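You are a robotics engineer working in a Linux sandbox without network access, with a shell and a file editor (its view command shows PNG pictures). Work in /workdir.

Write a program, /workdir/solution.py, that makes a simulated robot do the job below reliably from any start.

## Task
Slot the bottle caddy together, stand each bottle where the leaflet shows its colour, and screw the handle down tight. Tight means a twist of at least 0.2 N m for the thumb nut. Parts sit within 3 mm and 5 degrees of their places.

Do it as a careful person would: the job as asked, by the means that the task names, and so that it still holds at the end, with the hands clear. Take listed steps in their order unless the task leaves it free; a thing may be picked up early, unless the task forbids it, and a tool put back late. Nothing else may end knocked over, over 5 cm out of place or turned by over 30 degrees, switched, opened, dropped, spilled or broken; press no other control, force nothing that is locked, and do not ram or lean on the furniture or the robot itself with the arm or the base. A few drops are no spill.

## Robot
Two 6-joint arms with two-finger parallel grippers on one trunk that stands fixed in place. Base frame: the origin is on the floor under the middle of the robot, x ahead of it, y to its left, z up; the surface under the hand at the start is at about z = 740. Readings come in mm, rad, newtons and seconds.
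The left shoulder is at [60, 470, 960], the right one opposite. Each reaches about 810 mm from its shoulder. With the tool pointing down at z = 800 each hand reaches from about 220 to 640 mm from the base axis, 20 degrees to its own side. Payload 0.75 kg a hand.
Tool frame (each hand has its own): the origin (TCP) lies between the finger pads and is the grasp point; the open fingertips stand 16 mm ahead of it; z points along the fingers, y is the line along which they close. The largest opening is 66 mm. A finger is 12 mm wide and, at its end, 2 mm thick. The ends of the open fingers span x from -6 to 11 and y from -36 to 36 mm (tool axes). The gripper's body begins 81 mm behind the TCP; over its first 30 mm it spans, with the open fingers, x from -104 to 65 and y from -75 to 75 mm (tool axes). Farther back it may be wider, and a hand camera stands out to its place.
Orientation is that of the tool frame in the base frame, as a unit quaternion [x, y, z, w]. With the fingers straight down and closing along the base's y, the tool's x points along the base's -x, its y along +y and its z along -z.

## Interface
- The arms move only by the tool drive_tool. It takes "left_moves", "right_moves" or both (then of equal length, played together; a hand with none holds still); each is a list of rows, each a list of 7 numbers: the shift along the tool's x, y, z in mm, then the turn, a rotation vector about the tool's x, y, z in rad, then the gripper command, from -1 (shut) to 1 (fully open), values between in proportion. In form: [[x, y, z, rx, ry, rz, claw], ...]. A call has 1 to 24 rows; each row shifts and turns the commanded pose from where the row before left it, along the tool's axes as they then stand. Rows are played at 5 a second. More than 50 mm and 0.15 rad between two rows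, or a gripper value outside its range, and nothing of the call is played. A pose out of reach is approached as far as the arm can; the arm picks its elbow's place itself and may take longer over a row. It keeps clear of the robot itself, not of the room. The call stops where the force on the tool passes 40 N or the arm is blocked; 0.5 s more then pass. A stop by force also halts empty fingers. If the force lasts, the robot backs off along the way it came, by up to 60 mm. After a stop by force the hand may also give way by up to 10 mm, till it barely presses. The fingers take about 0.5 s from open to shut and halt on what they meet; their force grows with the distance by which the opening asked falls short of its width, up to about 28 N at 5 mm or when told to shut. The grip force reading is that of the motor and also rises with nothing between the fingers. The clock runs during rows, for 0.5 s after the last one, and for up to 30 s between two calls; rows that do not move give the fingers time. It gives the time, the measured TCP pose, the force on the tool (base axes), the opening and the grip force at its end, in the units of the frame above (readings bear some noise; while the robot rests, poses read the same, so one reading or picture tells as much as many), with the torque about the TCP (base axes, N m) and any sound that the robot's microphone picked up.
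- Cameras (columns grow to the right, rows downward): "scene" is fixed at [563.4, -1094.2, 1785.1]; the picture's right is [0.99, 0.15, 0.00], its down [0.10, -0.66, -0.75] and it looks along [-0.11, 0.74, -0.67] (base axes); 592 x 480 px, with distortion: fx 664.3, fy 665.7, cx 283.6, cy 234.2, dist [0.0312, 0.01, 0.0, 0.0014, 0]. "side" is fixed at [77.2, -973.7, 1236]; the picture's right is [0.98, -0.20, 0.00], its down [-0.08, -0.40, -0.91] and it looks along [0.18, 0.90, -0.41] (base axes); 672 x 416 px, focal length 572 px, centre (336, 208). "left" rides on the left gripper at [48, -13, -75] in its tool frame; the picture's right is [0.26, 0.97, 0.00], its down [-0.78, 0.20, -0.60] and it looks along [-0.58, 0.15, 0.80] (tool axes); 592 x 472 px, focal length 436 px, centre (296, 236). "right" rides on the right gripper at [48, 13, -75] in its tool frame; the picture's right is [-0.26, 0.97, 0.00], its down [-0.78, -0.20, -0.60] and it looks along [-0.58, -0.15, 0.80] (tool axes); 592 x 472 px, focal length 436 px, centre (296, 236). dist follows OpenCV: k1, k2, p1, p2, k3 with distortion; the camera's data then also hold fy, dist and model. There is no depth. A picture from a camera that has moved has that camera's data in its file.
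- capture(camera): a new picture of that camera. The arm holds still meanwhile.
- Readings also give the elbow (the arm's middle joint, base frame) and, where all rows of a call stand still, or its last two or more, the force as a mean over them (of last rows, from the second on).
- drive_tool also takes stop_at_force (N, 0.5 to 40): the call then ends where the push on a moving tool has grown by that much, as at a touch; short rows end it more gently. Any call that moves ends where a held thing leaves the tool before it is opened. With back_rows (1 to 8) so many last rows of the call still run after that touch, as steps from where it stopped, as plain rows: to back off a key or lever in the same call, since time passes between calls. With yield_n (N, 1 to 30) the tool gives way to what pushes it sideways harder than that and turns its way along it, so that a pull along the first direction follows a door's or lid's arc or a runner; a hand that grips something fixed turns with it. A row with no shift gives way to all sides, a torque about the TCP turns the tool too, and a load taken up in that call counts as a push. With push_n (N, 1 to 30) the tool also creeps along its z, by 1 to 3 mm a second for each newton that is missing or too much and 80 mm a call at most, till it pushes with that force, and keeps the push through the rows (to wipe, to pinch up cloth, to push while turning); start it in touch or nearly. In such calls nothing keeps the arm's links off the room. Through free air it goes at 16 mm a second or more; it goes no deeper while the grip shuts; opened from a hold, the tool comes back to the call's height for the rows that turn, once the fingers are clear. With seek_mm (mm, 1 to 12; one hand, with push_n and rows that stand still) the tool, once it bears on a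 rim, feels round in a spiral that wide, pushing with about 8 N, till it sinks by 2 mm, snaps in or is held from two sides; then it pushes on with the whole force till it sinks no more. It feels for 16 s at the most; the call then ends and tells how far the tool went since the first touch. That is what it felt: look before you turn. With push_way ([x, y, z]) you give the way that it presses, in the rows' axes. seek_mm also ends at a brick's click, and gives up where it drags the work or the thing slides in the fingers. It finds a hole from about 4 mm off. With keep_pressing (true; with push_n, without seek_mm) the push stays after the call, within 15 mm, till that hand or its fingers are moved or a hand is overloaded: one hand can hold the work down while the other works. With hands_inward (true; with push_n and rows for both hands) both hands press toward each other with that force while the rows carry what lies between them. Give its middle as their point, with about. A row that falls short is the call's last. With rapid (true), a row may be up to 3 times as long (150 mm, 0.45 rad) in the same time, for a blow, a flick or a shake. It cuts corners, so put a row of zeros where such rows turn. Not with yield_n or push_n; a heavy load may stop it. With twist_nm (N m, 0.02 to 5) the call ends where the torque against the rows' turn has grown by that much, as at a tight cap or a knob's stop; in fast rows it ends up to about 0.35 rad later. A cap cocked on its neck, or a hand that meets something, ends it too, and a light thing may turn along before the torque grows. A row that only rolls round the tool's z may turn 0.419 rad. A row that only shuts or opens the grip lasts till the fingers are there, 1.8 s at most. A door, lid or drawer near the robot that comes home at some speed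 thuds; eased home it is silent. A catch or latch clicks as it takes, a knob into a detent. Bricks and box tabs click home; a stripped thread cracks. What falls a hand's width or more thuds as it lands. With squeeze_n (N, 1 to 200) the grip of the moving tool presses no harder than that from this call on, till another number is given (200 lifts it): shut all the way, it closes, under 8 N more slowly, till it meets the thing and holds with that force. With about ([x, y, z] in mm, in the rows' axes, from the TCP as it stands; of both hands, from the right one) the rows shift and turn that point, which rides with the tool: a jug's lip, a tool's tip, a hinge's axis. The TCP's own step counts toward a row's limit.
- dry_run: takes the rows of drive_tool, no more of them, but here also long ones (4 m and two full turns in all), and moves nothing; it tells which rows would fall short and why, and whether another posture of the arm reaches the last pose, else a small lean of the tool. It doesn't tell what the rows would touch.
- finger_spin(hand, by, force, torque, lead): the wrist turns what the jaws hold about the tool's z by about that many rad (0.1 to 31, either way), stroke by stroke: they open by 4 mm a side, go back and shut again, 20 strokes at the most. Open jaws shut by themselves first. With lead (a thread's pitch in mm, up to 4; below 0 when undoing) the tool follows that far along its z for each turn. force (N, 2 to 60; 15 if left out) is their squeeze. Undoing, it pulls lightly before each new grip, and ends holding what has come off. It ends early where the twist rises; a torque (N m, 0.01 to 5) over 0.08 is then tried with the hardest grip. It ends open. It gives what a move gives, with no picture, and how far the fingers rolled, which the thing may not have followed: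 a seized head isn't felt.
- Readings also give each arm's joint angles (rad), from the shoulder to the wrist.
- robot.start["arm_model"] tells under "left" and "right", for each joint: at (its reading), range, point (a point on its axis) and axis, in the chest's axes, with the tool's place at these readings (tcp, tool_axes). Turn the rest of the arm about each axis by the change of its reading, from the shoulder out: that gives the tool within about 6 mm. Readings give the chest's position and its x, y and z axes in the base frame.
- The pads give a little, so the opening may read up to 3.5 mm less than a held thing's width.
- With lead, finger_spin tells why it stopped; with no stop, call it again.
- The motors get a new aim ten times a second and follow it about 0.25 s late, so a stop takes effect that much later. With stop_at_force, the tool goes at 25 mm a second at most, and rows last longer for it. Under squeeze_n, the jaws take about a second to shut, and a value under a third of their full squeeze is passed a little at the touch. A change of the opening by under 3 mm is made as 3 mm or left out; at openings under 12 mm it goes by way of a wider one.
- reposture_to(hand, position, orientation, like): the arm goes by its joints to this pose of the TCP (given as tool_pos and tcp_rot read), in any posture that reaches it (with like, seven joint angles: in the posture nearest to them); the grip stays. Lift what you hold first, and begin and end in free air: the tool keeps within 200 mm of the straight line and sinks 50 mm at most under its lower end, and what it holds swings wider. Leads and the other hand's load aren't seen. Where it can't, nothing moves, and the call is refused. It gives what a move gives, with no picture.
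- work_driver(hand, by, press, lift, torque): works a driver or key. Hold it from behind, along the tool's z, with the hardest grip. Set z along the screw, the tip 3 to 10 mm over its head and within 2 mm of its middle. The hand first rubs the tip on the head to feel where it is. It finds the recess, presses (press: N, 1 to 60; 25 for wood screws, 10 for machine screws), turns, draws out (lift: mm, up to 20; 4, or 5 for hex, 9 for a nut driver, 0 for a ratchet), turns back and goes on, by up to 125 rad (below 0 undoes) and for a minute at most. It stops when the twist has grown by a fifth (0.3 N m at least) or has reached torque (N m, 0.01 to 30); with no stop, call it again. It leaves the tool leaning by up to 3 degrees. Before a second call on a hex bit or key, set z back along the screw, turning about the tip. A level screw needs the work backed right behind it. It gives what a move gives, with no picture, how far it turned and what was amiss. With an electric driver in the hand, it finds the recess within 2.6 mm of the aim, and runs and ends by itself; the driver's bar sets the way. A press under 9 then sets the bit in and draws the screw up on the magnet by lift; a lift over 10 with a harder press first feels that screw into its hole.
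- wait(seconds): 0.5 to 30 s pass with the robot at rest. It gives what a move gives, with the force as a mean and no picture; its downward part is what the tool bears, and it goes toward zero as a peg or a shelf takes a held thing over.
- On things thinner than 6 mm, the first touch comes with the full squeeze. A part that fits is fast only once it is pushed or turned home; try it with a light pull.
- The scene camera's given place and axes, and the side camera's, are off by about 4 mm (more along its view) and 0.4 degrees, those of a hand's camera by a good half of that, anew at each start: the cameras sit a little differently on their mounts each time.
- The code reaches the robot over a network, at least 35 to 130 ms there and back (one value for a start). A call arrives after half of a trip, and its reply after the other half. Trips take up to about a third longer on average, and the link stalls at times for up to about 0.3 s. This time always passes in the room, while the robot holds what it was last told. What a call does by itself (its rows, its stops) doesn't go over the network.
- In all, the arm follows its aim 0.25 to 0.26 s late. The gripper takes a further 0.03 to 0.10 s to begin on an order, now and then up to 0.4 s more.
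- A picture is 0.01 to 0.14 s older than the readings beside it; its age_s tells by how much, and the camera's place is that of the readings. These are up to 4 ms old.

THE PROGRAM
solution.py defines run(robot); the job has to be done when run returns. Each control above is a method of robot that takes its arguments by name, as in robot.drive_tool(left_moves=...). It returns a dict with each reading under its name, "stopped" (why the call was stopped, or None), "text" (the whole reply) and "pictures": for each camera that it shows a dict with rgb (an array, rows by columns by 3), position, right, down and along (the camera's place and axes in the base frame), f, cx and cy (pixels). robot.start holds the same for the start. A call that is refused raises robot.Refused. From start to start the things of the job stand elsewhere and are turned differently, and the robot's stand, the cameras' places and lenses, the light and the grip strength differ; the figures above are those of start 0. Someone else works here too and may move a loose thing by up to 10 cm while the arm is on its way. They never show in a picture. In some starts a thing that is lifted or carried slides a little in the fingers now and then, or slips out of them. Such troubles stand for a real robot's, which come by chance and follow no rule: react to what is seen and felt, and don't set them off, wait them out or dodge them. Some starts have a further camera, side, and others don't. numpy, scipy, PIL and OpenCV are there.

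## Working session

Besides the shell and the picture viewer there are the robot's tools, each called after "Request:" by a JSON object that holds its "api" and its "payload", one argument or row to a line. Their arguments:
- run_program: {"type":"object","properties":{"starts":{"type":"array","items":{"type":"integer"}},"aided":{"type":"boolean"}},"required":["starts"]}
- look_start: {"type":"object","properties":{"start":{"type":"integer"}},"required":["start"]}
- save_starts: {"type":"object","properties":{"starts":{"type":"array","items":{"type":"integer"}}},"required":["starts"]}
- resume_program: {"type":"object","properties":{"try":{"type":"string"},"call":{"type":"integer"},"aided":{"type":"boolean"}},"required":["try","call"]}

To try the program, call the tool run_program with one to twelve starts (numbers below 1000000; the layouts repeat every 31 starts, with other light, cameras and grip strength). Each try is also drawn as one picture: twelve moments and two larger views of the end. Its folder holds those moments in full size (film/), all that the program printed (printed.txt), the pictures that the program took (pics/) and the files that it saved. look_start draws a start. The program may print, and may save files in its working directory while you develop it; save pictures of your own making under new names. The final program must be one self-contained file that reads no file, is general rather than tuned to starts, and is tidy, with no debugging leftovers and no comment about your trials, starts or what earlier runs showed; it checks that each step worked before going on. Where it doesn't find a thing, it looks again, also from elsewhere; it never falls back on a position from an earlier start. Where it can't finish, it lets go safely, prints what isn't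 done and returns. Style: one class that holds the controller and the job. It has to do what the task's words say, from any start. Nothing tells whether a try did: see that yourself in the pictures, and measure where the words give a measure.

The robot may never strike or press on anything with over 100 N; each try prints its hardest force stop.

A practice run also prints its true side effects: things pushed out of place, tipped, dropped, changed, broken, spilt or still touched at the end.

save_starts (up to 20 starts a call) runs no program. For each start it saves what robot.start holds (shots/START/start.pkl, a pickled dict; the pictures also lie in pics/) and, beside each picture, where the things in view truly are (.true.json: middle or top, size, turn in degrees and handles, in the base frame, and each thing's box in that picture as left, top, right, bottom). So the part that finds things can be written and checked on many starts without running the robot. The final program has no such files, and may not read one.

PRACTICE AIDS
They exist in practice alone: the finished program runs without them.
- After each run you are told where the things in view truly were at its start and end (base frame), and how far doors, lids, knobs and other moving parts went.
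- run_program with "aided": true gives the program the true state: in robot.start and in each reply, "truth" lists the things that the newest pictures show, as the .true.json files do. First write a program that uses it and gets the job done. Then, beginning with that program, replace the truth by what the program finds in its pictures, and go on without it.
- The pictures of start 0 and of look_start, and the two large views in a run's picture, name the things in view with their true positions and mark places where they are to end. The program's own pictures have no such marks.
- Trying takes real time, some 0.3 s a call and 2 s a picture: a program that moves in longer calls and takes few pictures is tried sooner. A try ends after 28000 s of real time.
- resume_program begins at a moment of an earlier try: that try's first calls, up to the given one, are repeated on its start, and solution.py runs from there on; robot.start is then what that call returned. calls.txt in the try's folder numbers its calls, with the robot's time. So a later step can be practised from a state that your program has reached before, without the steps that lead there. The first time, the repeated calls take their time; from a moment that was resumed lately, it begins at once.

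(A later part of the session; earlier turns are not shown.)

Request:
{"api": "run_program", "payload": {
  "starts": [208,213],
  "aided": true
}}

```text
start 208: the program ran to its end; ended at 433 s after 200 calls; force stops 0; side effects: none; picture: runs/044_start208/film.png
truly, at the start (base frame, mm): caddy frame middle [471.0, 131.0, 834.0], turned 112.0 degrees; side board middle [273.0, 401.0, 779.0], turned -76.0 degrees; side board middle [310.0, 410.0, 779.0], turned -76.0 degrees; middle board middle [346.0, 420.0, 779.0], turned -76.0 degrees; cross board middle [383.0, 429.0, 779.0], turned -76.0 degrees; cross board middle [420.0, 438.0, 779.0], turned -76.0 degrees; bitter stubby bottle middle [478.0, -274.0, 812.0], turned 163.0 degrees; bitter stubby bottle middle [729.0, -220.0, 812.0], turned -30.0 degrees; cider stubby bottle middle [615.0, -402.0, 812.0], turned 114.0 degrees; cider stubby bottle middle [599.0, -195.0, 812.0], turned 71.0 degrees; ginger stubby bottle middle [502.0, -57.0, 812.0], turned 145.0 degrees; ginger stubby bottle middle [604.0, -72.0, 812.0], turned 73.0 degrees; handle bar middle [534.0, 439.0, 747.0], turned 76.0 degrees; thumb nut middle [677.0, 320.0, 747.0], turned 98.0 degrees; board stand middle [346.0, 420.0, 751.0], turned -76.0 degrees; leaflet middle [790.0, 428.0, 873.0], turned -75.0 degrees
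truly, at the end (base frame, mm): caddy frame middle [471.0, 131.0, 834.0], turned 112.0 degrees; side board middle [273.0, 401.0, 779.0], turned -76.0 degrees; side board middle [310.0, 410.0, 779.0], turned -76.0 degrees; middle board middle [335.0, -6.0, 771.0], turned 64.0 degrees; cross board middle [383.0, 429.0, 779.0], turned -76.0 degrees; cross board middle [420.0, 438.0, 779.0], turned -76.0 degrees; bitter stubby bottle middle [478.0, -274.0, 812.0], turned 163.0 degrees; bitter stubby bottle middle [729.0, -220.0, 812.0], turned -30.0 degrees; cider stubby bottle middle [615.0, -402.0, 812.0], turned 114.0 degrees; cider stubby bottle middle [599.0, -195.0, 812.0], turned 71.0 degrees; ginger stubby bottle middle [623.0, 388.0, 812.0], turned -170.0 degrees; ginger stubby bottle middle [604.0, -72.0, 812.0], turned 73.0 degrees; handle bar middle [534.0, 439.0, 747.0], turned 76.0 degrees; thumb nut middle [677.0, 320.0, 747.0], turned 98.0 degrees; board stand middle [347.0, 420.0, 751.0], turned -76.0 degrees
DROP middle 0.44 [390.8 362.7 965.7]
Trouble: the middle slipped out of the left hand
Trouble: the left arm finds no clear way
Trouble: the left arm finds no clear way
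Trouble: the left arm finds no clear way
Trouble: the left arm finds no clear way
Trouble: the left arm finds no clear way
Not in place: middle, side, side, cross, cross, cider, cider, bitter, bitter, ginger, ginger, handle, nut, nut.
bottles  twists []
calls 200 looks 71 cpu 78

start 213: the program ran to its end; ended at 472 s after 231 calls; force stops 0; side effects: none; picture: runs/044_start213/film.png
truly, at the start (base frame, mm): caddy frame middle [540.0, 119.0, 834.0], turned -15.0 degrees; side board middle [380.0, 400.0, 779.0], turned -104.0 degrees; side board middle [417.0, 391.0, 779.0], turned -104.0 degrees; middle board middle [453.0, 381.0, 779.0], turned -104.0 degrees; cross board middle [490.0, 372.0, 779.0], turned -104.0 degrees; cross board middle [527.0, 362.0, 779.0], turned -104.0 degrees; bitter stubby bottle middle [553.0, -117.0, 812.0], turned 101.0 degrees; bitter stubby bottle middle [423.0, -297.0, 812.0], turned 116.0 degrees; cider stubby bottle middle [654.0, -90.0, 812.0], turned 62.0 degrees; cider stubby bottle middle [541.0, -348.0, 812.0], turned 149.0 degrees; ginger stubby bottle middle [388.0, -44.0, 812.0], turned 172.0 degrees; ginger stubby bottle middle [500.0, -210.0, 812.0], turned -94.0 degrees; handle bar middle [688.0, 429.0, 747.0], turned 97.0 degrees; thumb nut middle [322.0, 215.0, 747.0], turned -26.0 degrees; thumb nut middle [301.0, 347.0, 747.0], turned -24.0 degrees; board stand middle [453.0, 381.0, 751.0], turned -104.0 degrees
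truly, at the end (base frame, mm): caddy frame middle [462.0, 123.0, 834.0], turned -9.0 degrees; side board middle [380.0, 400.0, 779.0], turned -104.0 degrees; side board middle [417.0, 391.0, 779.0], turned -104.0 degrees; middle board middle [455.0, 370.0, 772.0], turned -104.0 degrees; cross board middle [493.0, 371.0, 779.0], turned -104.0 degrees; cross board middle [527.0, 362.0, 779.0], turned -104.0 degrees; bitter stubby bottle middle [553.0, -117.0, 812.0], turned 101.0 degrees; bitter stubby bottle middle [423.0, -297.0, 812.0], turned 116.0 degrees; cider stubby bottle middle [654.0, -90.0, 812.0], turned 62.0 degrees; cider stubby bottle middle [541.0, -348.0, 812.0], turned 149.0 degrees; ginger stubby bottle middle [388.0, -44.0, 812.0], turned 172.0 degrees; ginger stubby bottle middle [500.0, -210.0, 812.0], turned -94.0 degrees; handle bar middle [688.0, 429.0, 747.0], turned 97.0 degrees; thumb nut middle [322.0, 215.0, 747.0], turned -26.0 degrees; thumb nut middle [301.0, 347.0, 747.0], turned -24.0 degrees; board stand middle [453.0, 381.0, 751.0], turned -104.0 degrees
DROP middle 0.11 [458.6 368.2 838.2]
Trouble: the middle slipped out of the left hand
Trouble: no hand can take the middle to its place
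Trouble: no hand can take the middle to its place
Trouble: no hand can take the middle to its place
Trouble: no hand can take the middle to its place
Not in place: middle, side, side, cross, cross, cider, cider, bitter, bitter, ginger, ginger, handle, nut, nut.
bottles  twists []
calls 231 looks 99 cpu 159
```

```bash
cd /workdir; ls runs | tail -12; wc -l src/*; tail -60 runs/044_start208/log.txt | cut -c1-220
```

```text
042_start205
042_start206
042_start208
042_start213
042_start215
043_start205
043_start206
043_start208
043_start213
043_start215
044_start208
044_start213
   171 src/a_geometry.py
   253 src/b_shapes.py
   326 src/c_vision.py
   412 src/d_filter.py
   282 src/e_looking.py
   221 src/f_motion.py
   297 src/g_choosing.py
   496 src/h_job.py
  2458 total
[169]   look#64 l fra91/85 mid82/81 cid74/60 bit80/60 gin77/89 cid81/82 bit77/87 | moved ['mid[ 1.   0.4  0.3  0.6 -1.1 -0. ]']
[169] TAKE_HOLD left middle[ 350.9   -4.9 1041.9]  
[170]     drive_ l 2  t363 [ 202.6  162.  1165.6] F [-0.2  1.7 -1.6] Mz -0.01 g 0.0 w 22.4  
[170] take_hold RAISED the left arm finds no clear way
[170] hand_over RAISED the left arm finds no clear way
[170] put_back RAISED the left arm finds no clear way
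[170] recover RAISED the left arm finds no clear way
[170] RECOVER
[170] PUT_BACK right
[170] HAND_OVER right
[171]     drive_ l 12  t366 [ 250.9  439.6 1100. ] F [1.3 0.  1.5] Mz 0.02 g 0.1 w 22.4  
[172]     drive_ r 8  t368 [ 414.4   -5.4 1009.8] F [-0.2 -0.3  0.4] Mz 0.0 g 32.9 w 5.0  
[173]     drive_ l 2  t370 [ 250.1  440.3 1100.1] F [ 1.  -0.8  1.6] Mz 0.0 g 0.0 w 65.9  
[174]     drive_ l 19  t374 [ 466.8  119.3 1068.7] F [-4.8  2.9 -2.3] Mz 0.04 g 0.0 w 65.9  
[175]   look#65 r mid85/86 fra88/91 sta64/71 sid59/69 sid73/90 | moved ['mid[-1.2 -0.9  0.7 -0.4  1.2  0.3]']
[176]   look#66 l mid91/85 cid80/70 cid67/76 bit84/85 | moved ['mid[ 0.9  0.5 -0.7  0.2 -1.3 -0.1]']
[176] TAKE_HOLD left middle[431.4  -0.5 969.3]  
[177]     drive_ l 2  t377 [ 467.4  118.5 1068.8] F [-5.2  2.  -1.7] Mz 0.07 g 0.0 w 22.2  
[177] take_hold RAISED the left arm finds no clear way
[177] hand_over RAISED the left arm finds no clear way
[177] put_back RAISED the left arm finds no clear way
[177] recover RAISED the left arm finds no clear way
[177] RECOVER
[177] PUT_BACK right
[177] HAND_OVER right
[178]     drive_ l 19  t381 [ 250.   439.9 1101.7] F [ 1.9 -0.4  2.2] Mz -0.01 g 0.1 w 22.2  
[179]     drive_ r 7  t383 [ 336.   -6. 1079.] F [2.5 2.9 0.3] Mz 0.02 g 32.7 w 5.0  
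[180]     drive_ l 2  t385 [ 250.2  440.6 1101.5] F [ 1.8 -0.2  1. ] Mz 0.02 g 0.0 w 65.9  
[181]     drive_ l 19  t389 [ 388.2  118.1 1139.3] F [-3.1  2.2 -1.6] Mz 0.08 g 0.1 w 65.9  
[182]   look#67 r mid88/86 fra87/88 sta71/87 sid70/92 sid70/91 cro74/92 cro64/91 nut44/60 | moved ['mid[ 1.1 -0.  -0.4 -0.2 -1.8 -0.2]']
[183]   look#68 l mid89/84 bit83/81 | moved ['mid[-1.2 -0.1  0.5  0.1  1.8  0.3]']
[183] TAKE_HOLD left middle[ 352.7   -1.7 1041.3]  
[184]     drive_ l 2  t392 [ 388.2  117.4 1139. ] F [-3.8  0.9 -1.8] Mz 0.02 g 0.1 w 22.2  
[184] take_hold RAISED the left arm finds no clear way
[184] hand_over RAISED the left arm finds no clear way
[184] put_back RAISED the left arm finds no clear way
[184] recover RAISED the left arm finds no clear way
[184] RECOVER
[184] PUT_BACK right
[184] HAND_OVER right
[185]     drive_ l 19  t397 [ 249.5  440.2 1101.1] F [0.9 0.2 1.1] Mz -0.01 g 0.0 w 22.2  
[186]     drive_ r 10  t400 [ 347.8   -4.9 1012.7] F [1.7 0.6 0.7] Mz 0.01 g 32.5 w 5.0  
[187]     drive_ l 2  t401 [ 249.7  441.4 1101.2] F [ 1.8 -0.7  1.8] Mz 0.02 g 0.0 w 65.9  
[188]     drive_ l 14  t405 [ 282.3  121.3 1065.2] F [-1.3  0.7 -1.1] Mz -0.05 g 0.1 w 65.9  
[189]   look#69 r mid88/86 fra86/85 sta68/87 sid70/92 sid75/91 cro85/92 | moved ['mid[-0.3 -0.2  0.5 -0.1  1.1  0. ]']
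[190]   look#70 l fra84/60 mid84/89 cid74/46 bit87/74 gin78/81 bit93/60 | moved ['mid[ 0.2  0.2 -0.4  0.5 -0.8  0.1]']
[190] TAKE_HOLD left middle[339.5  -0.3 966.8]  
[191]     drive_ l 2  t407 [ 282.7  120.2 1064.6] F [-0.6  0.  -0.1] Mz -0.01 g 0.0 w 22.2  
[191] take_hold RAISED the left arm finds no clear way
[191] hand_over RAISED the left arm finds no clear way
[191] put_back RAISED the left arm finds no clear way
[191] recover RAISED the left arm finds no clear way
[192]     drive_ l 14  t410 [ 250.2  440.  1102.5] F [ 0.5  0.  -1.2] Mz -0.04 g 0.2 w 22.2  
[193]     drive_ r 24 {'stop_at_force': 15} t416 [350.8  -5.2 900.6] F [0.  0.8 0.6] Mz 0.05 g 33.1 w 5.0  
[194]     drive_ r 24 {'stop_at_force': 15} t421 [352.5  -4.6 787.2] F [0.1 1.6 1.1] Mz 0.06 g 33.0 w 5.0  
[195]     drive_ r 1 {'stop_at_force': 15} t422 [352.5  -4.6 787.2] F [0.2 0.5 0.6] Mz 0.04 g 33.4 w 5.0  
[196]     drive_ r 2  t424 [353.5  -5.  786.9] F [ 0.2 -0.5  0.2] Mz -0.04 g 0.1 w 21.9  
[197]     drive_ r 10  t426 [340.  -33.1 843. ] F [ 2.4  4.1 -2.1] Mz -0.04 g 0.0 w 21.9  
[198]     drive_ r 5  t429 [341.8 -32.1 890.3] F [ 1.8  1.5 -2.1] Mz -0.05 g 0.1 w 21.9  
[199]     drive_ r 16  t433 [ 238.7 -449.3 1098.9] F [2.2 0.7 1.2] Mz -0.01 g 0.0 w 21.9  
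```

```bash
cd /workdir; cat src/h_job.py
```

```text
    # ------------------------------------------------------------ handling things

    def reparent(self, thing, parent, spread):
        self.anchor(thing, parent, inv(self.where(parent)) @ self.where(thing), spread)

    def confirm(self, hand, thing):
        """Looks whether a thing is where it was thought to be, and searches for it if it is not."""
        views = [self.look(hand)]
        if thing in views[0].seen or thing.parent in HANDS:
            return thing in views[0].seen
        thing = self.stand if thing.parent is self.stand else thing
        if self.face(hand, [(thing, self.where(thing))], distances=(400, 480), leans=(-20, -5, 10)):
            views.append(self.snap(hand))
        if self.astray(thing) or not self.find(thing, views):
            thing.lost = True
            self.survey()
        return False

    def take_hold(self, hand, thing, grip, how=None):
        """Shuts the fingers on a thing, with a look at it first. False if it has moved or escaped them."""
        arm, expected = self.arms[hand], self.where(thing) @ grip
        arm.how, self.venture = how or HANDLING[thing.kind], (hand, expected)
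        self.rest(OTHER[hand])
        self.set_claw(hand, arm.how.opening)
        self.travel(hand, expected @ pose(z=-arm.how.back))
        arm.way_out = self.tool(hand)
        self.loosen(thing, 0.2 * self.play(thing))
        if not self.confirm(hand, thing):
            return False
        if norm(step_between(expected, self.where(thing) @ grip) * IN_MM) > 4:
            self.move(hand, self.where(thing) @ grip @ pose(z=13 - arm.how.back))
            self.look(hand)
        if arm.how.opening < arm.how.width + 6:
            self.line_up(hand, thing, grip @ pose(z=-28))
        if self.move(hand, grounded(self.where(thing) @ grip), 10):
            self.set_claw(hand, 0)
            if self.holds(hand):
                return True
        self.snags.append(self.venture)
        self.let_go(hand)
        return False

    def line_up(self, hand, thing, local):
        """Brings the tool along its axis to a pose near a thing, till the fingers are centred there."""
        for _ in range(4):
            self.move(hand, self.where(thing) @ local @ [pose(z=-12), np.eye(4)], 7)
            self.look(hand)
            if abs(step_between(self.tool(hand), self.where(thing) @ local)[1]) < 0.7:
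                break

    def holds(self, hand):
        return self.arms[hand].how.width - 4.5 < self.width(hand) < self.arms[hand].how.opening - 3

    def let_go(self, hand):
        """Opens the fingers and takes them clear."""
        arm = self.arms[hand]
        arm.held = None
        self.set_claw(hand, arm.how.opening)
        tool = self.tool(hand)
        self.move(hand, tool @ pose(z=-arm.how.back) if arm.how.axial else raised(tool, RETREAT), 10)

    def attach(self, hand, thing, grip):
        """Notes that a thing is now held; the pads have centred it, and have squared it unless it is a bottle."""
        free = thing.kind in BOTTLES
        off = step_between(grip, inv(self.where(thing)) @ self.tool(hand)) * [1, 0, 1, free, 1, free]
        local = inv(squared(thing.kind, grip) @ step_pose(off))
        self.anchor(thing, hand, local, resting(thing.kind, 0, 0.6 * grip[0, 1]))
        self.loosen(thing, 0.3 * self.play(thing))
        self.arms[hand].held = thing

    def pick(self, plan):
        """Grips a thing and lifts it, and notes where it can be put back. False if it was not got hold of."""
        hand, arm, thing = plan.hand, self.arms[plan.hand], plan.thing
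        if not self.take_hold(hand, thing, plan.grip):
            return False
        tool = self.tool(hand, arm.goal)
        path, local = self.way_off(hand, thing)[1] @ tool, thing.local @ plan.grip @ inv(squared(thing.kind, plan.grip))
        if thing.kind == "nut" or not (thing.parent is self.frame or self.astray(thing)):
            thing.home = spot_for(thing.kind, thing.parent, pose(*(path[-1] - tool)[:2, 3]) @ local)
        self.lift(hand, thing, plan.grip, path)
        return True

    def lift(self, hand, thing, grip, path):
        self.attach(hand, thing, grip)
        self.arms[hand].way_out = path[-1]
        if not self.move(hand, path, 10) and not self.move(hand, path[-1], 10):
            raise RuntimeError(f"the {hand} arm can't lift the {thing.kind}")
        self.watch(hand, [hand])

    def check_load(self, hand):
        arm = self.arms[hand]
        if arm.held and not self.holds(hand):
            thing, arm.held = arm.held, None
            self.reparent(thing, None, 0)
            thing.lost, thing.fell_at, self.venture = True, thing.local[:3, 3], None
            arm.way_out = raised(self.tool(hand), RETREAT)
            raise RuntimeError(f"the {thing.kind} slipped out of the {hand} hand")

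    def misfit(self, thing, at):
        """How far a thing's lower ends lie beside and above those of a pose, at the most."""
        ends = np.outer((-1, 1), (0 if thing.shape.round else thing.shape.high[0], 0, 0))
        misses = [carry(inv(at @ turn) @ self.where(thing), ends) - ends for turn in (np.eye(4), pose(yaw=np.pi))]
        miss = min(misses, key=norm)
        return norm(miss[:, :2], axis=1).max(), miss[:, 2].max()

    def jostle_frame(self, shift):
        self.loosen(self.frame, np.diag(np.square([shift, shift, 0, 0, 0, shift / 100])))

    def watch(self, hand, hands, slip=0.1):
        """Looks at a held thing, which may have shifted in the fingers, with some hands."""
        self.check_load(hand)
        self.loosen(self.arms[hand].held, slip * self.play(self.arms[hand].held))
        self.jostle_frame(0.3)
        for each in hands:
            self.look(each)

    def approach(self, hand, seat):
        """Carries a held thing to above a seat, and gives the turn in which it is to go in."""
        thing = self.arms[hand].held
        self.rest(OTHER[hand])
        for _, turn in self.ways(hand, thing, inv(thing.local), seat, 60, self.tool(hand), 8)[:5]:
            self.venture = (hand, self.where(seat) @ turn @ inv(thing.local))
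            if self.try_travel(hand, raised(self.venture[1], seat.entry)):
                self.arms[hand].way_out = self.tool(hand)
                return turn
        raise RuntimeError(f"the {hand} arm can't bring the {thing.kind} to its place")

    def lower(self, hand, seat, turn, stops, hands):
        """Takes a held thing down from stop to stop, and back up by one where it catches.

        Each stop is come to from above, also to aim anew, as the joints' friction is then always the same.
        """
        thing, index, aims, at = self.arms[hand].held, 0, 0, turn
        for _ in range(30):
            if seat.parent and seat.parent.misses > 1:
                raise RuntimeError(f"the {seat.parent.kind} is not where it was")
            height, allowed = stops[index]
            path = [grounded(raised(self.where(seat) @ at, height or -3) @ inv(thing.local))]
            q = inverse(self.arms[hand].root, path[0])
            if self.room(hand, q, self.obstacles([thing]), 0, self.width(hand)) < -3:
                raise RuntimeError(f"the {thing.kind} has shifted too far in the fingers")
            if height and (self.tool(hand) - path[0])[2, 3] < 5:
                path.insert(0, raised(path[0], 10))
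            if not self.move(hand, path, 7, np.zeros(3)):
                raise RuntimeError(f"the {hand} arm was stopped")
            self.watch(hand, hands)
            beside, above = self.misfit(thing, raised(self.where(seat) @ at, height))
            if index and above > (5.5 if height else allowed):
                index, aims = index - 1, 0
                at = pose(*self.rng.normal(0, 0.3 * stops[index][1], 2)) @ turn
                self.loosen(thing, 4 * self.play(thing))
            elif height == 0:
                return
            else:
                self.trim(hand)
                index, aims = (index, aims + 1) if beside > allowed and aims < 4 else (index + 1, 0)
        raise RuntimeError(f"the {thing.kind} does not go into its place")

    def leave(self, hand, seat, turn, hands):
        """Lets go of a thing that rests in a seat, and tells whether it is seen there."""
        thing, at = self.arms[hand].held, self.where(seat) @ turn
        at[:2, 3] = self.where(thing)[:2, 3]
        self.anchor(thing, None, at, 0)
        self.reparent(thing, seat.parent, 0)
        self.loosen(thing, 0.5 * self.play(thing))
        self.let_go(hand)
        return any([thing in self.look(each).seen for each in hands])

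    def deliver(self, hand, seat):
        """Carries a held thing to a seat and leaves it there; where it has to fit, the other hand watches."""
        thing, hands = self.arms[hand].held, [hand]
        turn = self.approach(hand, seat)
        if seat.parent:
            at, root = self.where(seat) @ turn, self.arms[hand].root
            beside = arm_parts(hand, root, inverse(root, at @ inv(thing.local)), self.width(hand))
            sights = [(thing, raised(at, seat.stops[0][0])), (thing, at), (seat.parent, self.where(seat.parent))]
            if self.face(OTHER[hand], sights, beside=beside):
                hands.insert(0, OTHER[hand])
            self.watch(hand, hands, 0.1 if thing.shape.round else 4)
        self.lower(hand, seat, turn, seat.stops, hands)
        if thing.kind == "nut" and seat.parent:
            self.arms[hand].held = None
            self.anchor(thing, self.frame, seat.local, resting("nut", 0.3, 0))
            return self.screw(hand, thing)
        return (self.centre if thing.kind in BOTTLES and seat.parent else self.leave)(hand, seat, turn, hands)

    def centre(self, hand, seat, turn, hands):
        """Leaves a bottle in its cell, and sets it anew till it stands in the middle. Tells whether it does.

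        It is measured better when it stands free than when it is held, so each new aim allows for the difference.
        """
        thing, choice, misses = self.arms[hand].held, grips(seat.kind), []
        tools = (choice.turns[:, None] @ choice.tools).reshape(-1, 4, 4)
        grip = min(tools, key=lambda tool: stride(tool, inv(thing.local)))
        for allowed in (1.3, 1.3, 1.5, 1.7, 2, 2.3):
            if misses:
                self.move(hand, self.where(thing) @ grip, 10)
                self.set_claw(hand, 0)
                self.attach(hand, thing, grip)
                aim = np.sum(misses[1:], 0) / (len(misses) - 0.8) + np.zeros(2)
                self.lower(hand, seat, pose(*aim.clip(-3, 3)) @ turn, seat.stops[-2:], hands)
            held = inv(self.where(seat)) @ self.where(thing)
            if not self.leave(hand, seat, turn, hands):
                break
            if self.misfit(thing, self.where(seat))[0] < allowed:
                return True
            misses.append((held - inv(self.where(seat)) @ self.where(thing))[:2, 3])
        return False

    def regrip(self, hand, nut, aside=0):
        """Opens the fingers, turns them back, and shuts them on a nut on its stud, off its axis by aside."""
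        self.set_claw(hand, HANDLING["nut"].opening)
        self.move(hand, raised(self.tool(hand), 7), 10)
        self.roll(hand, -STROKE)
        self.jostle_frame(1)
        if nut not in self.look(hand).seen and nut.misses > 1:
            raise RuntimeError("the nut is not seen on its stud")
        at, grip = self.where(nut), grips("nut").tools[0]
        self.move(hand, at @ pose(yaw=heading(inv(at) @ self.tool(hand)) - heading(grip)) @ grip @ pose(aside), 10)
        self.set_claw(hand, 0)
        if self.width(hand) < HANDLING["nut"].width / 2:
            raise RuntimeError("the fingers miss the nut on its stud")

    def twist(self, hand):
        """Turns a gripped nut on in small steps while the pads stay on it, and gives the greatest twist read."""
        width, most = self.width(hand), 0
        for _ in range(13):
            self.roll(hand, self.arms[hand].goal[5] + 0.05, 0.03)
            most = max(most, abs(self.reading[f"{hand}_moment"][2]))
            if most > FIRM or self.width(hand) < width - 1.5:
                break
        return most

    def run_down(self, hand, nut):
        """Turns a nut that is gripped on its stud stroke by stroke till it is down, and gives the twist on it."""
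        for _ in range(14):
            start = self.joints(hand)[5]
            free = self.roll(hand, STROKE, twist_nm=0.1)
            sunk = (self.joints(hand)[5] - start) * PITCH / (2 * np.pi)
            nut.local = raised(nut.local, max(-sunk, HANDLE_TOP - nut.local[2, 3]))
            self.loosen(nut, np.diag([0, 0, 0.5, 0, 0, 0]))
            self.regrip(hand, nut)
            twist = 0 if free else self.twist(hand)
            if twist > SNUG:
                return twist
        raise RuntimeError("the nut does not run down")

    def screw(self, hand, nut):
        """Screws a gripped nut down, lets go of it, and tells whether it is down and tight.

        Where the pads slip too soon, they grip off its middle, so that their edges catch in the knurl.
        """
        self.rest(OTHER[hand])
        twist = self.run_down(hand, nut)
        for aside in (0, 0, 1.5, 2.5, 2, 3):
            if twist <= FIRM:
                self.regrip(hand, nut, aside)
                twist = max(twist, self.twist(hand))
        self.let_go(hand)
        return nut in self.look(hand).seen and nut.local[2, 3] < HANDLE_TOP + 2 and twist > TIGHT

    def park(self, thing, seats, keep_out=()):
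        """Moves a thing to a free place on the table, if it can; a bottle that bars the way to it goes first."""
        for _ in range(4):
            plan, spot = self.choose_spot(thing, seats, keep_out)
            if plan is None:
                at, root = self.where(thing) @ pose(z=HANDLING[thing.kind].pinch), self.arms[self.nearer(thing)].root
                far = outreach(root, at) - 5 if thing.kind in BOTTLES and not lies(at) else np.inf
                before = pose(*60 * unit((root - at)[:2, 3])) @ at
                bars = [other for other in self.loose(*BOTTLES) if outreach(before, self.where(other)) < 150
                        and outreach(root, self.where(other)) < far and not lies(other.local)]
                if not any(self.park(other, self.open_seats(other.kind), [*keep_out, (thing.shape, before, 130)])
                           for other in sorted(bars, key=lambda other: outreach(before, self.where(other)))):
                    break
            elif self.pick(plan):
                self.deliver(plan.hand, spot)
                return True
        return False

    def stand_up(self, thing):
        """Tips a fallen bottle up by its cap, which pivots between the pads."""
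        hand, tools, end = self.choose_rearing(thing)
        if hand and self.take_hold(hand, thing, tools[0]):
            at = self.where(thing)
            self.move(hand, at @ tools[1:], 10, np.zeros(3))
            self.anchor(thing, None, pose(*(at @ end)[:2, 3], TABLE), resting(thing.kind, 10, 0))
            self.let_go(hand)
            self.confirm(hand, thing)

    def hand_over(self, giver):
        """Passes a held board or the handle to the other hand in the air, and gives the hand that then holds it."""
        taker, thing = OTHER[giver], self.arms[giver].held
        self.arms[giver].how = pinching(self.arms[giver].how.width)
        at, grip = self.choose_meeting(giver)
        if at is None:
            return giver
        self.rest(taker)
        self.travel(giver, at @ inv(thing.local))
        self.watch(giver, [giver, taker] if self.face(taker, [(thing, at)]) else [giver], 4)
        if not self.take_hold(taker, thing, grip, pinching(HANDLING[thing.kind].width)):
            return giver
        self.attach(taker, thing, grip)
        self.let_go(giver)
        self.watch(taker, [taker, giver])
        return taker

    def put_back(self, hand):
        """Takes a held thing to where it was kept, by way of the other hand if it is held amiss for that."""
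        thing = self.arms[hand].held
        for _ in range(5):
            grip = inv(thing.local)
            if thing.kind in ROUND or (abs(grip[2, 1]) < 0.5 and self.homeward(hand, thing, grip) < np.inf):
                self.arms[hand].how = HANDLING[thing.kind]
                return self.deliver(hand, thing.home)
            hand = self.hand_over(hand)
        raise RuntimeError(f"no hand can put the {thing.kind} back")

    def retrieve(self, thing):
        """Picks up a board or the handle that has gone astray, and puts it back."""
        if self.face(self.nearer(thing), [(thing, self.where(thing))]):
            self.look(self.nearer(thing))
        hand, grip, how = self.choose_stray_grip(thing)
        if hand and self.take_hold(hand, thing, grip, how):
            self.lift(hand, thing, grip, [raised(self.tool(hand), 75)])
            self.put_back(hand)

    def open_seats(self, *kinds):
        return [seat for seat in self.seats if seat.kind in kinds and seat.thing is None]

    def in_the_way(self, frames, sites):
        """The zone that the frame needs on its way through some poses and at some sites, and the things in it."""
        zone = [(shape_of("berth"), at, gap) for poses, gap in ((frames, 25), (sites, ELBOW_ROOM + 10)) for at in poses]
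        things = []
        for thing in self.loose(*BOTTLES) + self.loose("handle", "nut"):
            gaps, need = self.berth_gaps(thing, frames), ELBOW_ROOM * (thing.kind in BOTTLES)
            if gaps.min() < min(gaps[0] - 3, 20) or self.berth_gaps(thing, sites).min() < need:
                things.append(thing)
        return zone, things

    def drag(self, hand, grip, path):
        """Pulls the frame along by one wall, then looks where it has got to."""
        if not self.take_hold(hand, self.frame, grip):
            return
        arm, tools = self.arms[hand], self.where(self.frame) @ inv(path[0]) @ path @ grip
        self.follow(hand, [inverse(arm.root, tool) for tool in tools], 4 * unit((tools[-1] - tools[0])[:3, 3]))
        arm.goal, arm.way = self.joints(hand), np.zeros(6)
        self.follow(hand, [self.true_joints(hand)], np.zeros(3))
        at = self.tool(hand) @ inv(grip)
        self.anchor(self.frame, None, pose(*at[:2, 3], TABLE, heading(at)), resting("frame", 8, 0.08))
        self.let_go(hand)
        self.look(hand)
        if self.face(hand, [(self.frame, self.where(self.frame))], distances=(340, 420)):
            self.confirm(hand, self.frame)

    def draw_out_stand(self):
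        """Slides the stand a little away from the robot, by one of its boards, if another is too near to be taken."""
        at, boards = self.where(self.stand), [thing for thing in self.known(*BOARDS) if thing.parent is self.stand]
        way = np.clip([245 - self.where(thing)[0, 3] for thing in boards], 0, 30).max(initial=0)
        if way < 15 or self.stand_moved or not self.has_room(self.stand, pose(way + 15) @ at):
            return
        plans = [self.choose([thing], spot_for(thing.kind, None, pose(way) @ self.where(thing))) for thing in boards]
        plan = min(filter(None, plans), key=lambda plan: plan.cost + abs(plan.thing.local[1, 3]) / 20, default=None)
        if plan and self.take_hold(plan.hand, plan.thing, plan.grip):
            before, self.stand_moved = self.tool(plan.hand), True
            self.move(plan.hand, pose(way) @ before, 5, np.zeros(3))
            self.stand.local = pose(*(self.tool(plan.hand) - before)[:2, 3]) @ self.stand.local
            self.loosen(self.stand, self.play(self.stand))
            self.let_go(plan.hand)
            self.confirm(plan.hand, self.stand)

    def foresee(self, terrain, later, drags):
        """The poses through which the frame goes by some drags and in the later stages, and where it is worked on."""
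        frames, sites = [self.where(self.frame)], []
        for stage in (*later, None):
            frames += [at for _, path in drags for at in path[2::2]]
            sites.append(frames[-1])
            drags = next(iter(drag_plans(terrain, *stage, frames[-1])), []) if stage else []
        return np.array(frames), np.array(sites)

    def make_workplace(self):
        """Brings the frame to where the arms reach the next seats to be filled, and clears the table round it."""
        self.draw_out_stand()
        terrain = self.terrain()
        stage, *later = self.stage_charts(terrain)
        for count in range(14):
            for drags in (*drag_plans(terrain, *stage, self.where(self.frame), 2 + count / 2), []):
                hold = drags and self.choose_drag(*drags[0], self.in_the_way(*self.foresee(terrain, [], drags))[1])
                if hold:
                    break
            frames, sites = self.foresee(terrain, later, drags)
            (zone, things), self.site = self.in_the_way(frames, sites), sites[-1]
            for thing in things:
                self.park(thing, self.open_seats(thing.kind), zone)
            if not drags:
                return
            hold = self.choose_drag(*drags[0], [])
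            if hold:
                self.drag(*hold, drags[0][1])

    def fill(self, seat):
        """One attempt to get a part into a seat, by way of the table where that is much easier."""
        inside = [thing for thing in self.loose() if thing.parent is self.frame and self.at_seat(thing, seat)]
        things, around = inside or self.loose(seat.kind), [(shape_of("berth"), self.where(self.frame), 45)]
        if not things:
            raise RuntimeError(f"can't find the {seat.kind}")
        plan = self.choose(things, seat) if things[0].kind == seat.kind else None
        if plan is None or seat.kind not in BOARDS:
            thing = plan.thing if plan else min(things, key=lambda thing: outreach(self.where(thing), self.where(seat)))
            least = self.ease(seat.kind, self.where(seat), seat).min()
            if plan is None or (plan.cost > least + 11 and not thing.home):
                if self.park(thing, [seat] if thing.kind == seat.kind else self.open_seats(thing.kind), around):
                    return
        if plan is None:
            raise RuntimeError(f"no hand can take the {seat.kind} to its place")
        if inside and seat.kind == "nut":
            done = self.take_hold(plan.hand, plan.thing, plan.grip) and self.screw(plan.hand, plan.thing)
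        else:
            done = self.pick(plan) and self.deliver(plan.hand, seat)
        if done and (np.array(self.misfit(plan.thing, self.where(seat))) < (2.5, 2)).all():
            seat.thing = plan.thing

    def tidy(self):
        """Searches for bottles that are no longer seen, and picks up what has fallen, where there is room."""
        if any(thing.misses > 2 and not thing.parent for thing in self.known(*BOTTLES)):
            self.survey()
        for thing in self.known() * 3:
            if self.astray(thing):
                self.retrieve(thing)
            elif thing.kind in BOTTLES and not thing.lost and lies(thing.local):
                self.stand_up(thing)

    def assemble(self):
        """Fills the seats that are still open, in the leaflet's order."""
        self.tidy()
        for kinds in STAGES:
            if self.open_seats(*kinds) and not any(thing.parent for thing in self.known(*BOTTLES)):
                self.make_workplace()
            for kind in kinds:
                for _ in range(8):
                    if self.open_seats(kind):
                        self.tidy()
                        self.fill(max(self.open_seats(kind), key=lambda seat: self.where(seat)[0, 3]))
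                if self.open_seats(kind):
                    raise RuntimeError(f"the {kind} is not in its place")

    def recover(self):
        """Notes where something has failed, takes the hands out, and puts back what one of them still holds."""
        if self.venture:
            self.snags.append(self.venture)
        for hand, arm in self.arms.items():
            if self.load(hand) > 1 and outreach(arm.root, self.tool(hand)) > arm.reach - 25:
                arm.reach -= 20
            if arm.way_out is not None:
                self.set_claw(hand, 0 if arm.held else arm.how.opening)
                self.move(hand, pose_of(self.tool(hand)[:3, :3], arm.way_out[:3, 3]), 10)
        for hand, arm in self.arms.items():
            if arm.held:
                self.put_back(hand)
        self.venture = None

    def withdraw(self, hand):
        """Lowers what a hand still holds till it bears on something, lets go, and takes the hand clear."""
        thing = self.arms[hand].held
        if thing:
            self.move(hand, raised(self.tool(hand), TABLE - self.where(thing)[2, 3]), 5, np.zeros(3), stop_at_force=15)
            self.let_go(hand)
        self.rest(hand)

    def attempt(self, step, *arguments):
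        """Tells whether a step went through, and prints the trouble if it didn't."""
        try:
            step(*arguments)
        except (RuntimeError, self.robot.Refused) as trouble:
            print(f"Trouble: {trouble}")
            return False
        return True

    def work(self):
        """Does the job. After a trouble it looks anew and goes on, till several troubles come with no progress."""
        setbacks, left = [], None
        while left != [] and setbacks.count(left) < 5:
            if self.attempt(self.recover) and self.attempt(self.survey, not setbacks):
                self.seats = self.seats or self.make_seats()
                self.attempt(self.assemble)
            left = [seat.kind for seat in self.open_seats(*HANDLING)] if self.seats else ["all parts"]
            setbacks.append(left)
        if left:
            self.attempt(self.recover)
        for hand in HANDS * 2:
            self.attempt(self.withdraw, hand)
        print(f"Not in place: {', '.join(left)}." if left else "The caddy is assembled, filled and screwed tight.")


def run(robot):
    Caddy(robot).work()
```

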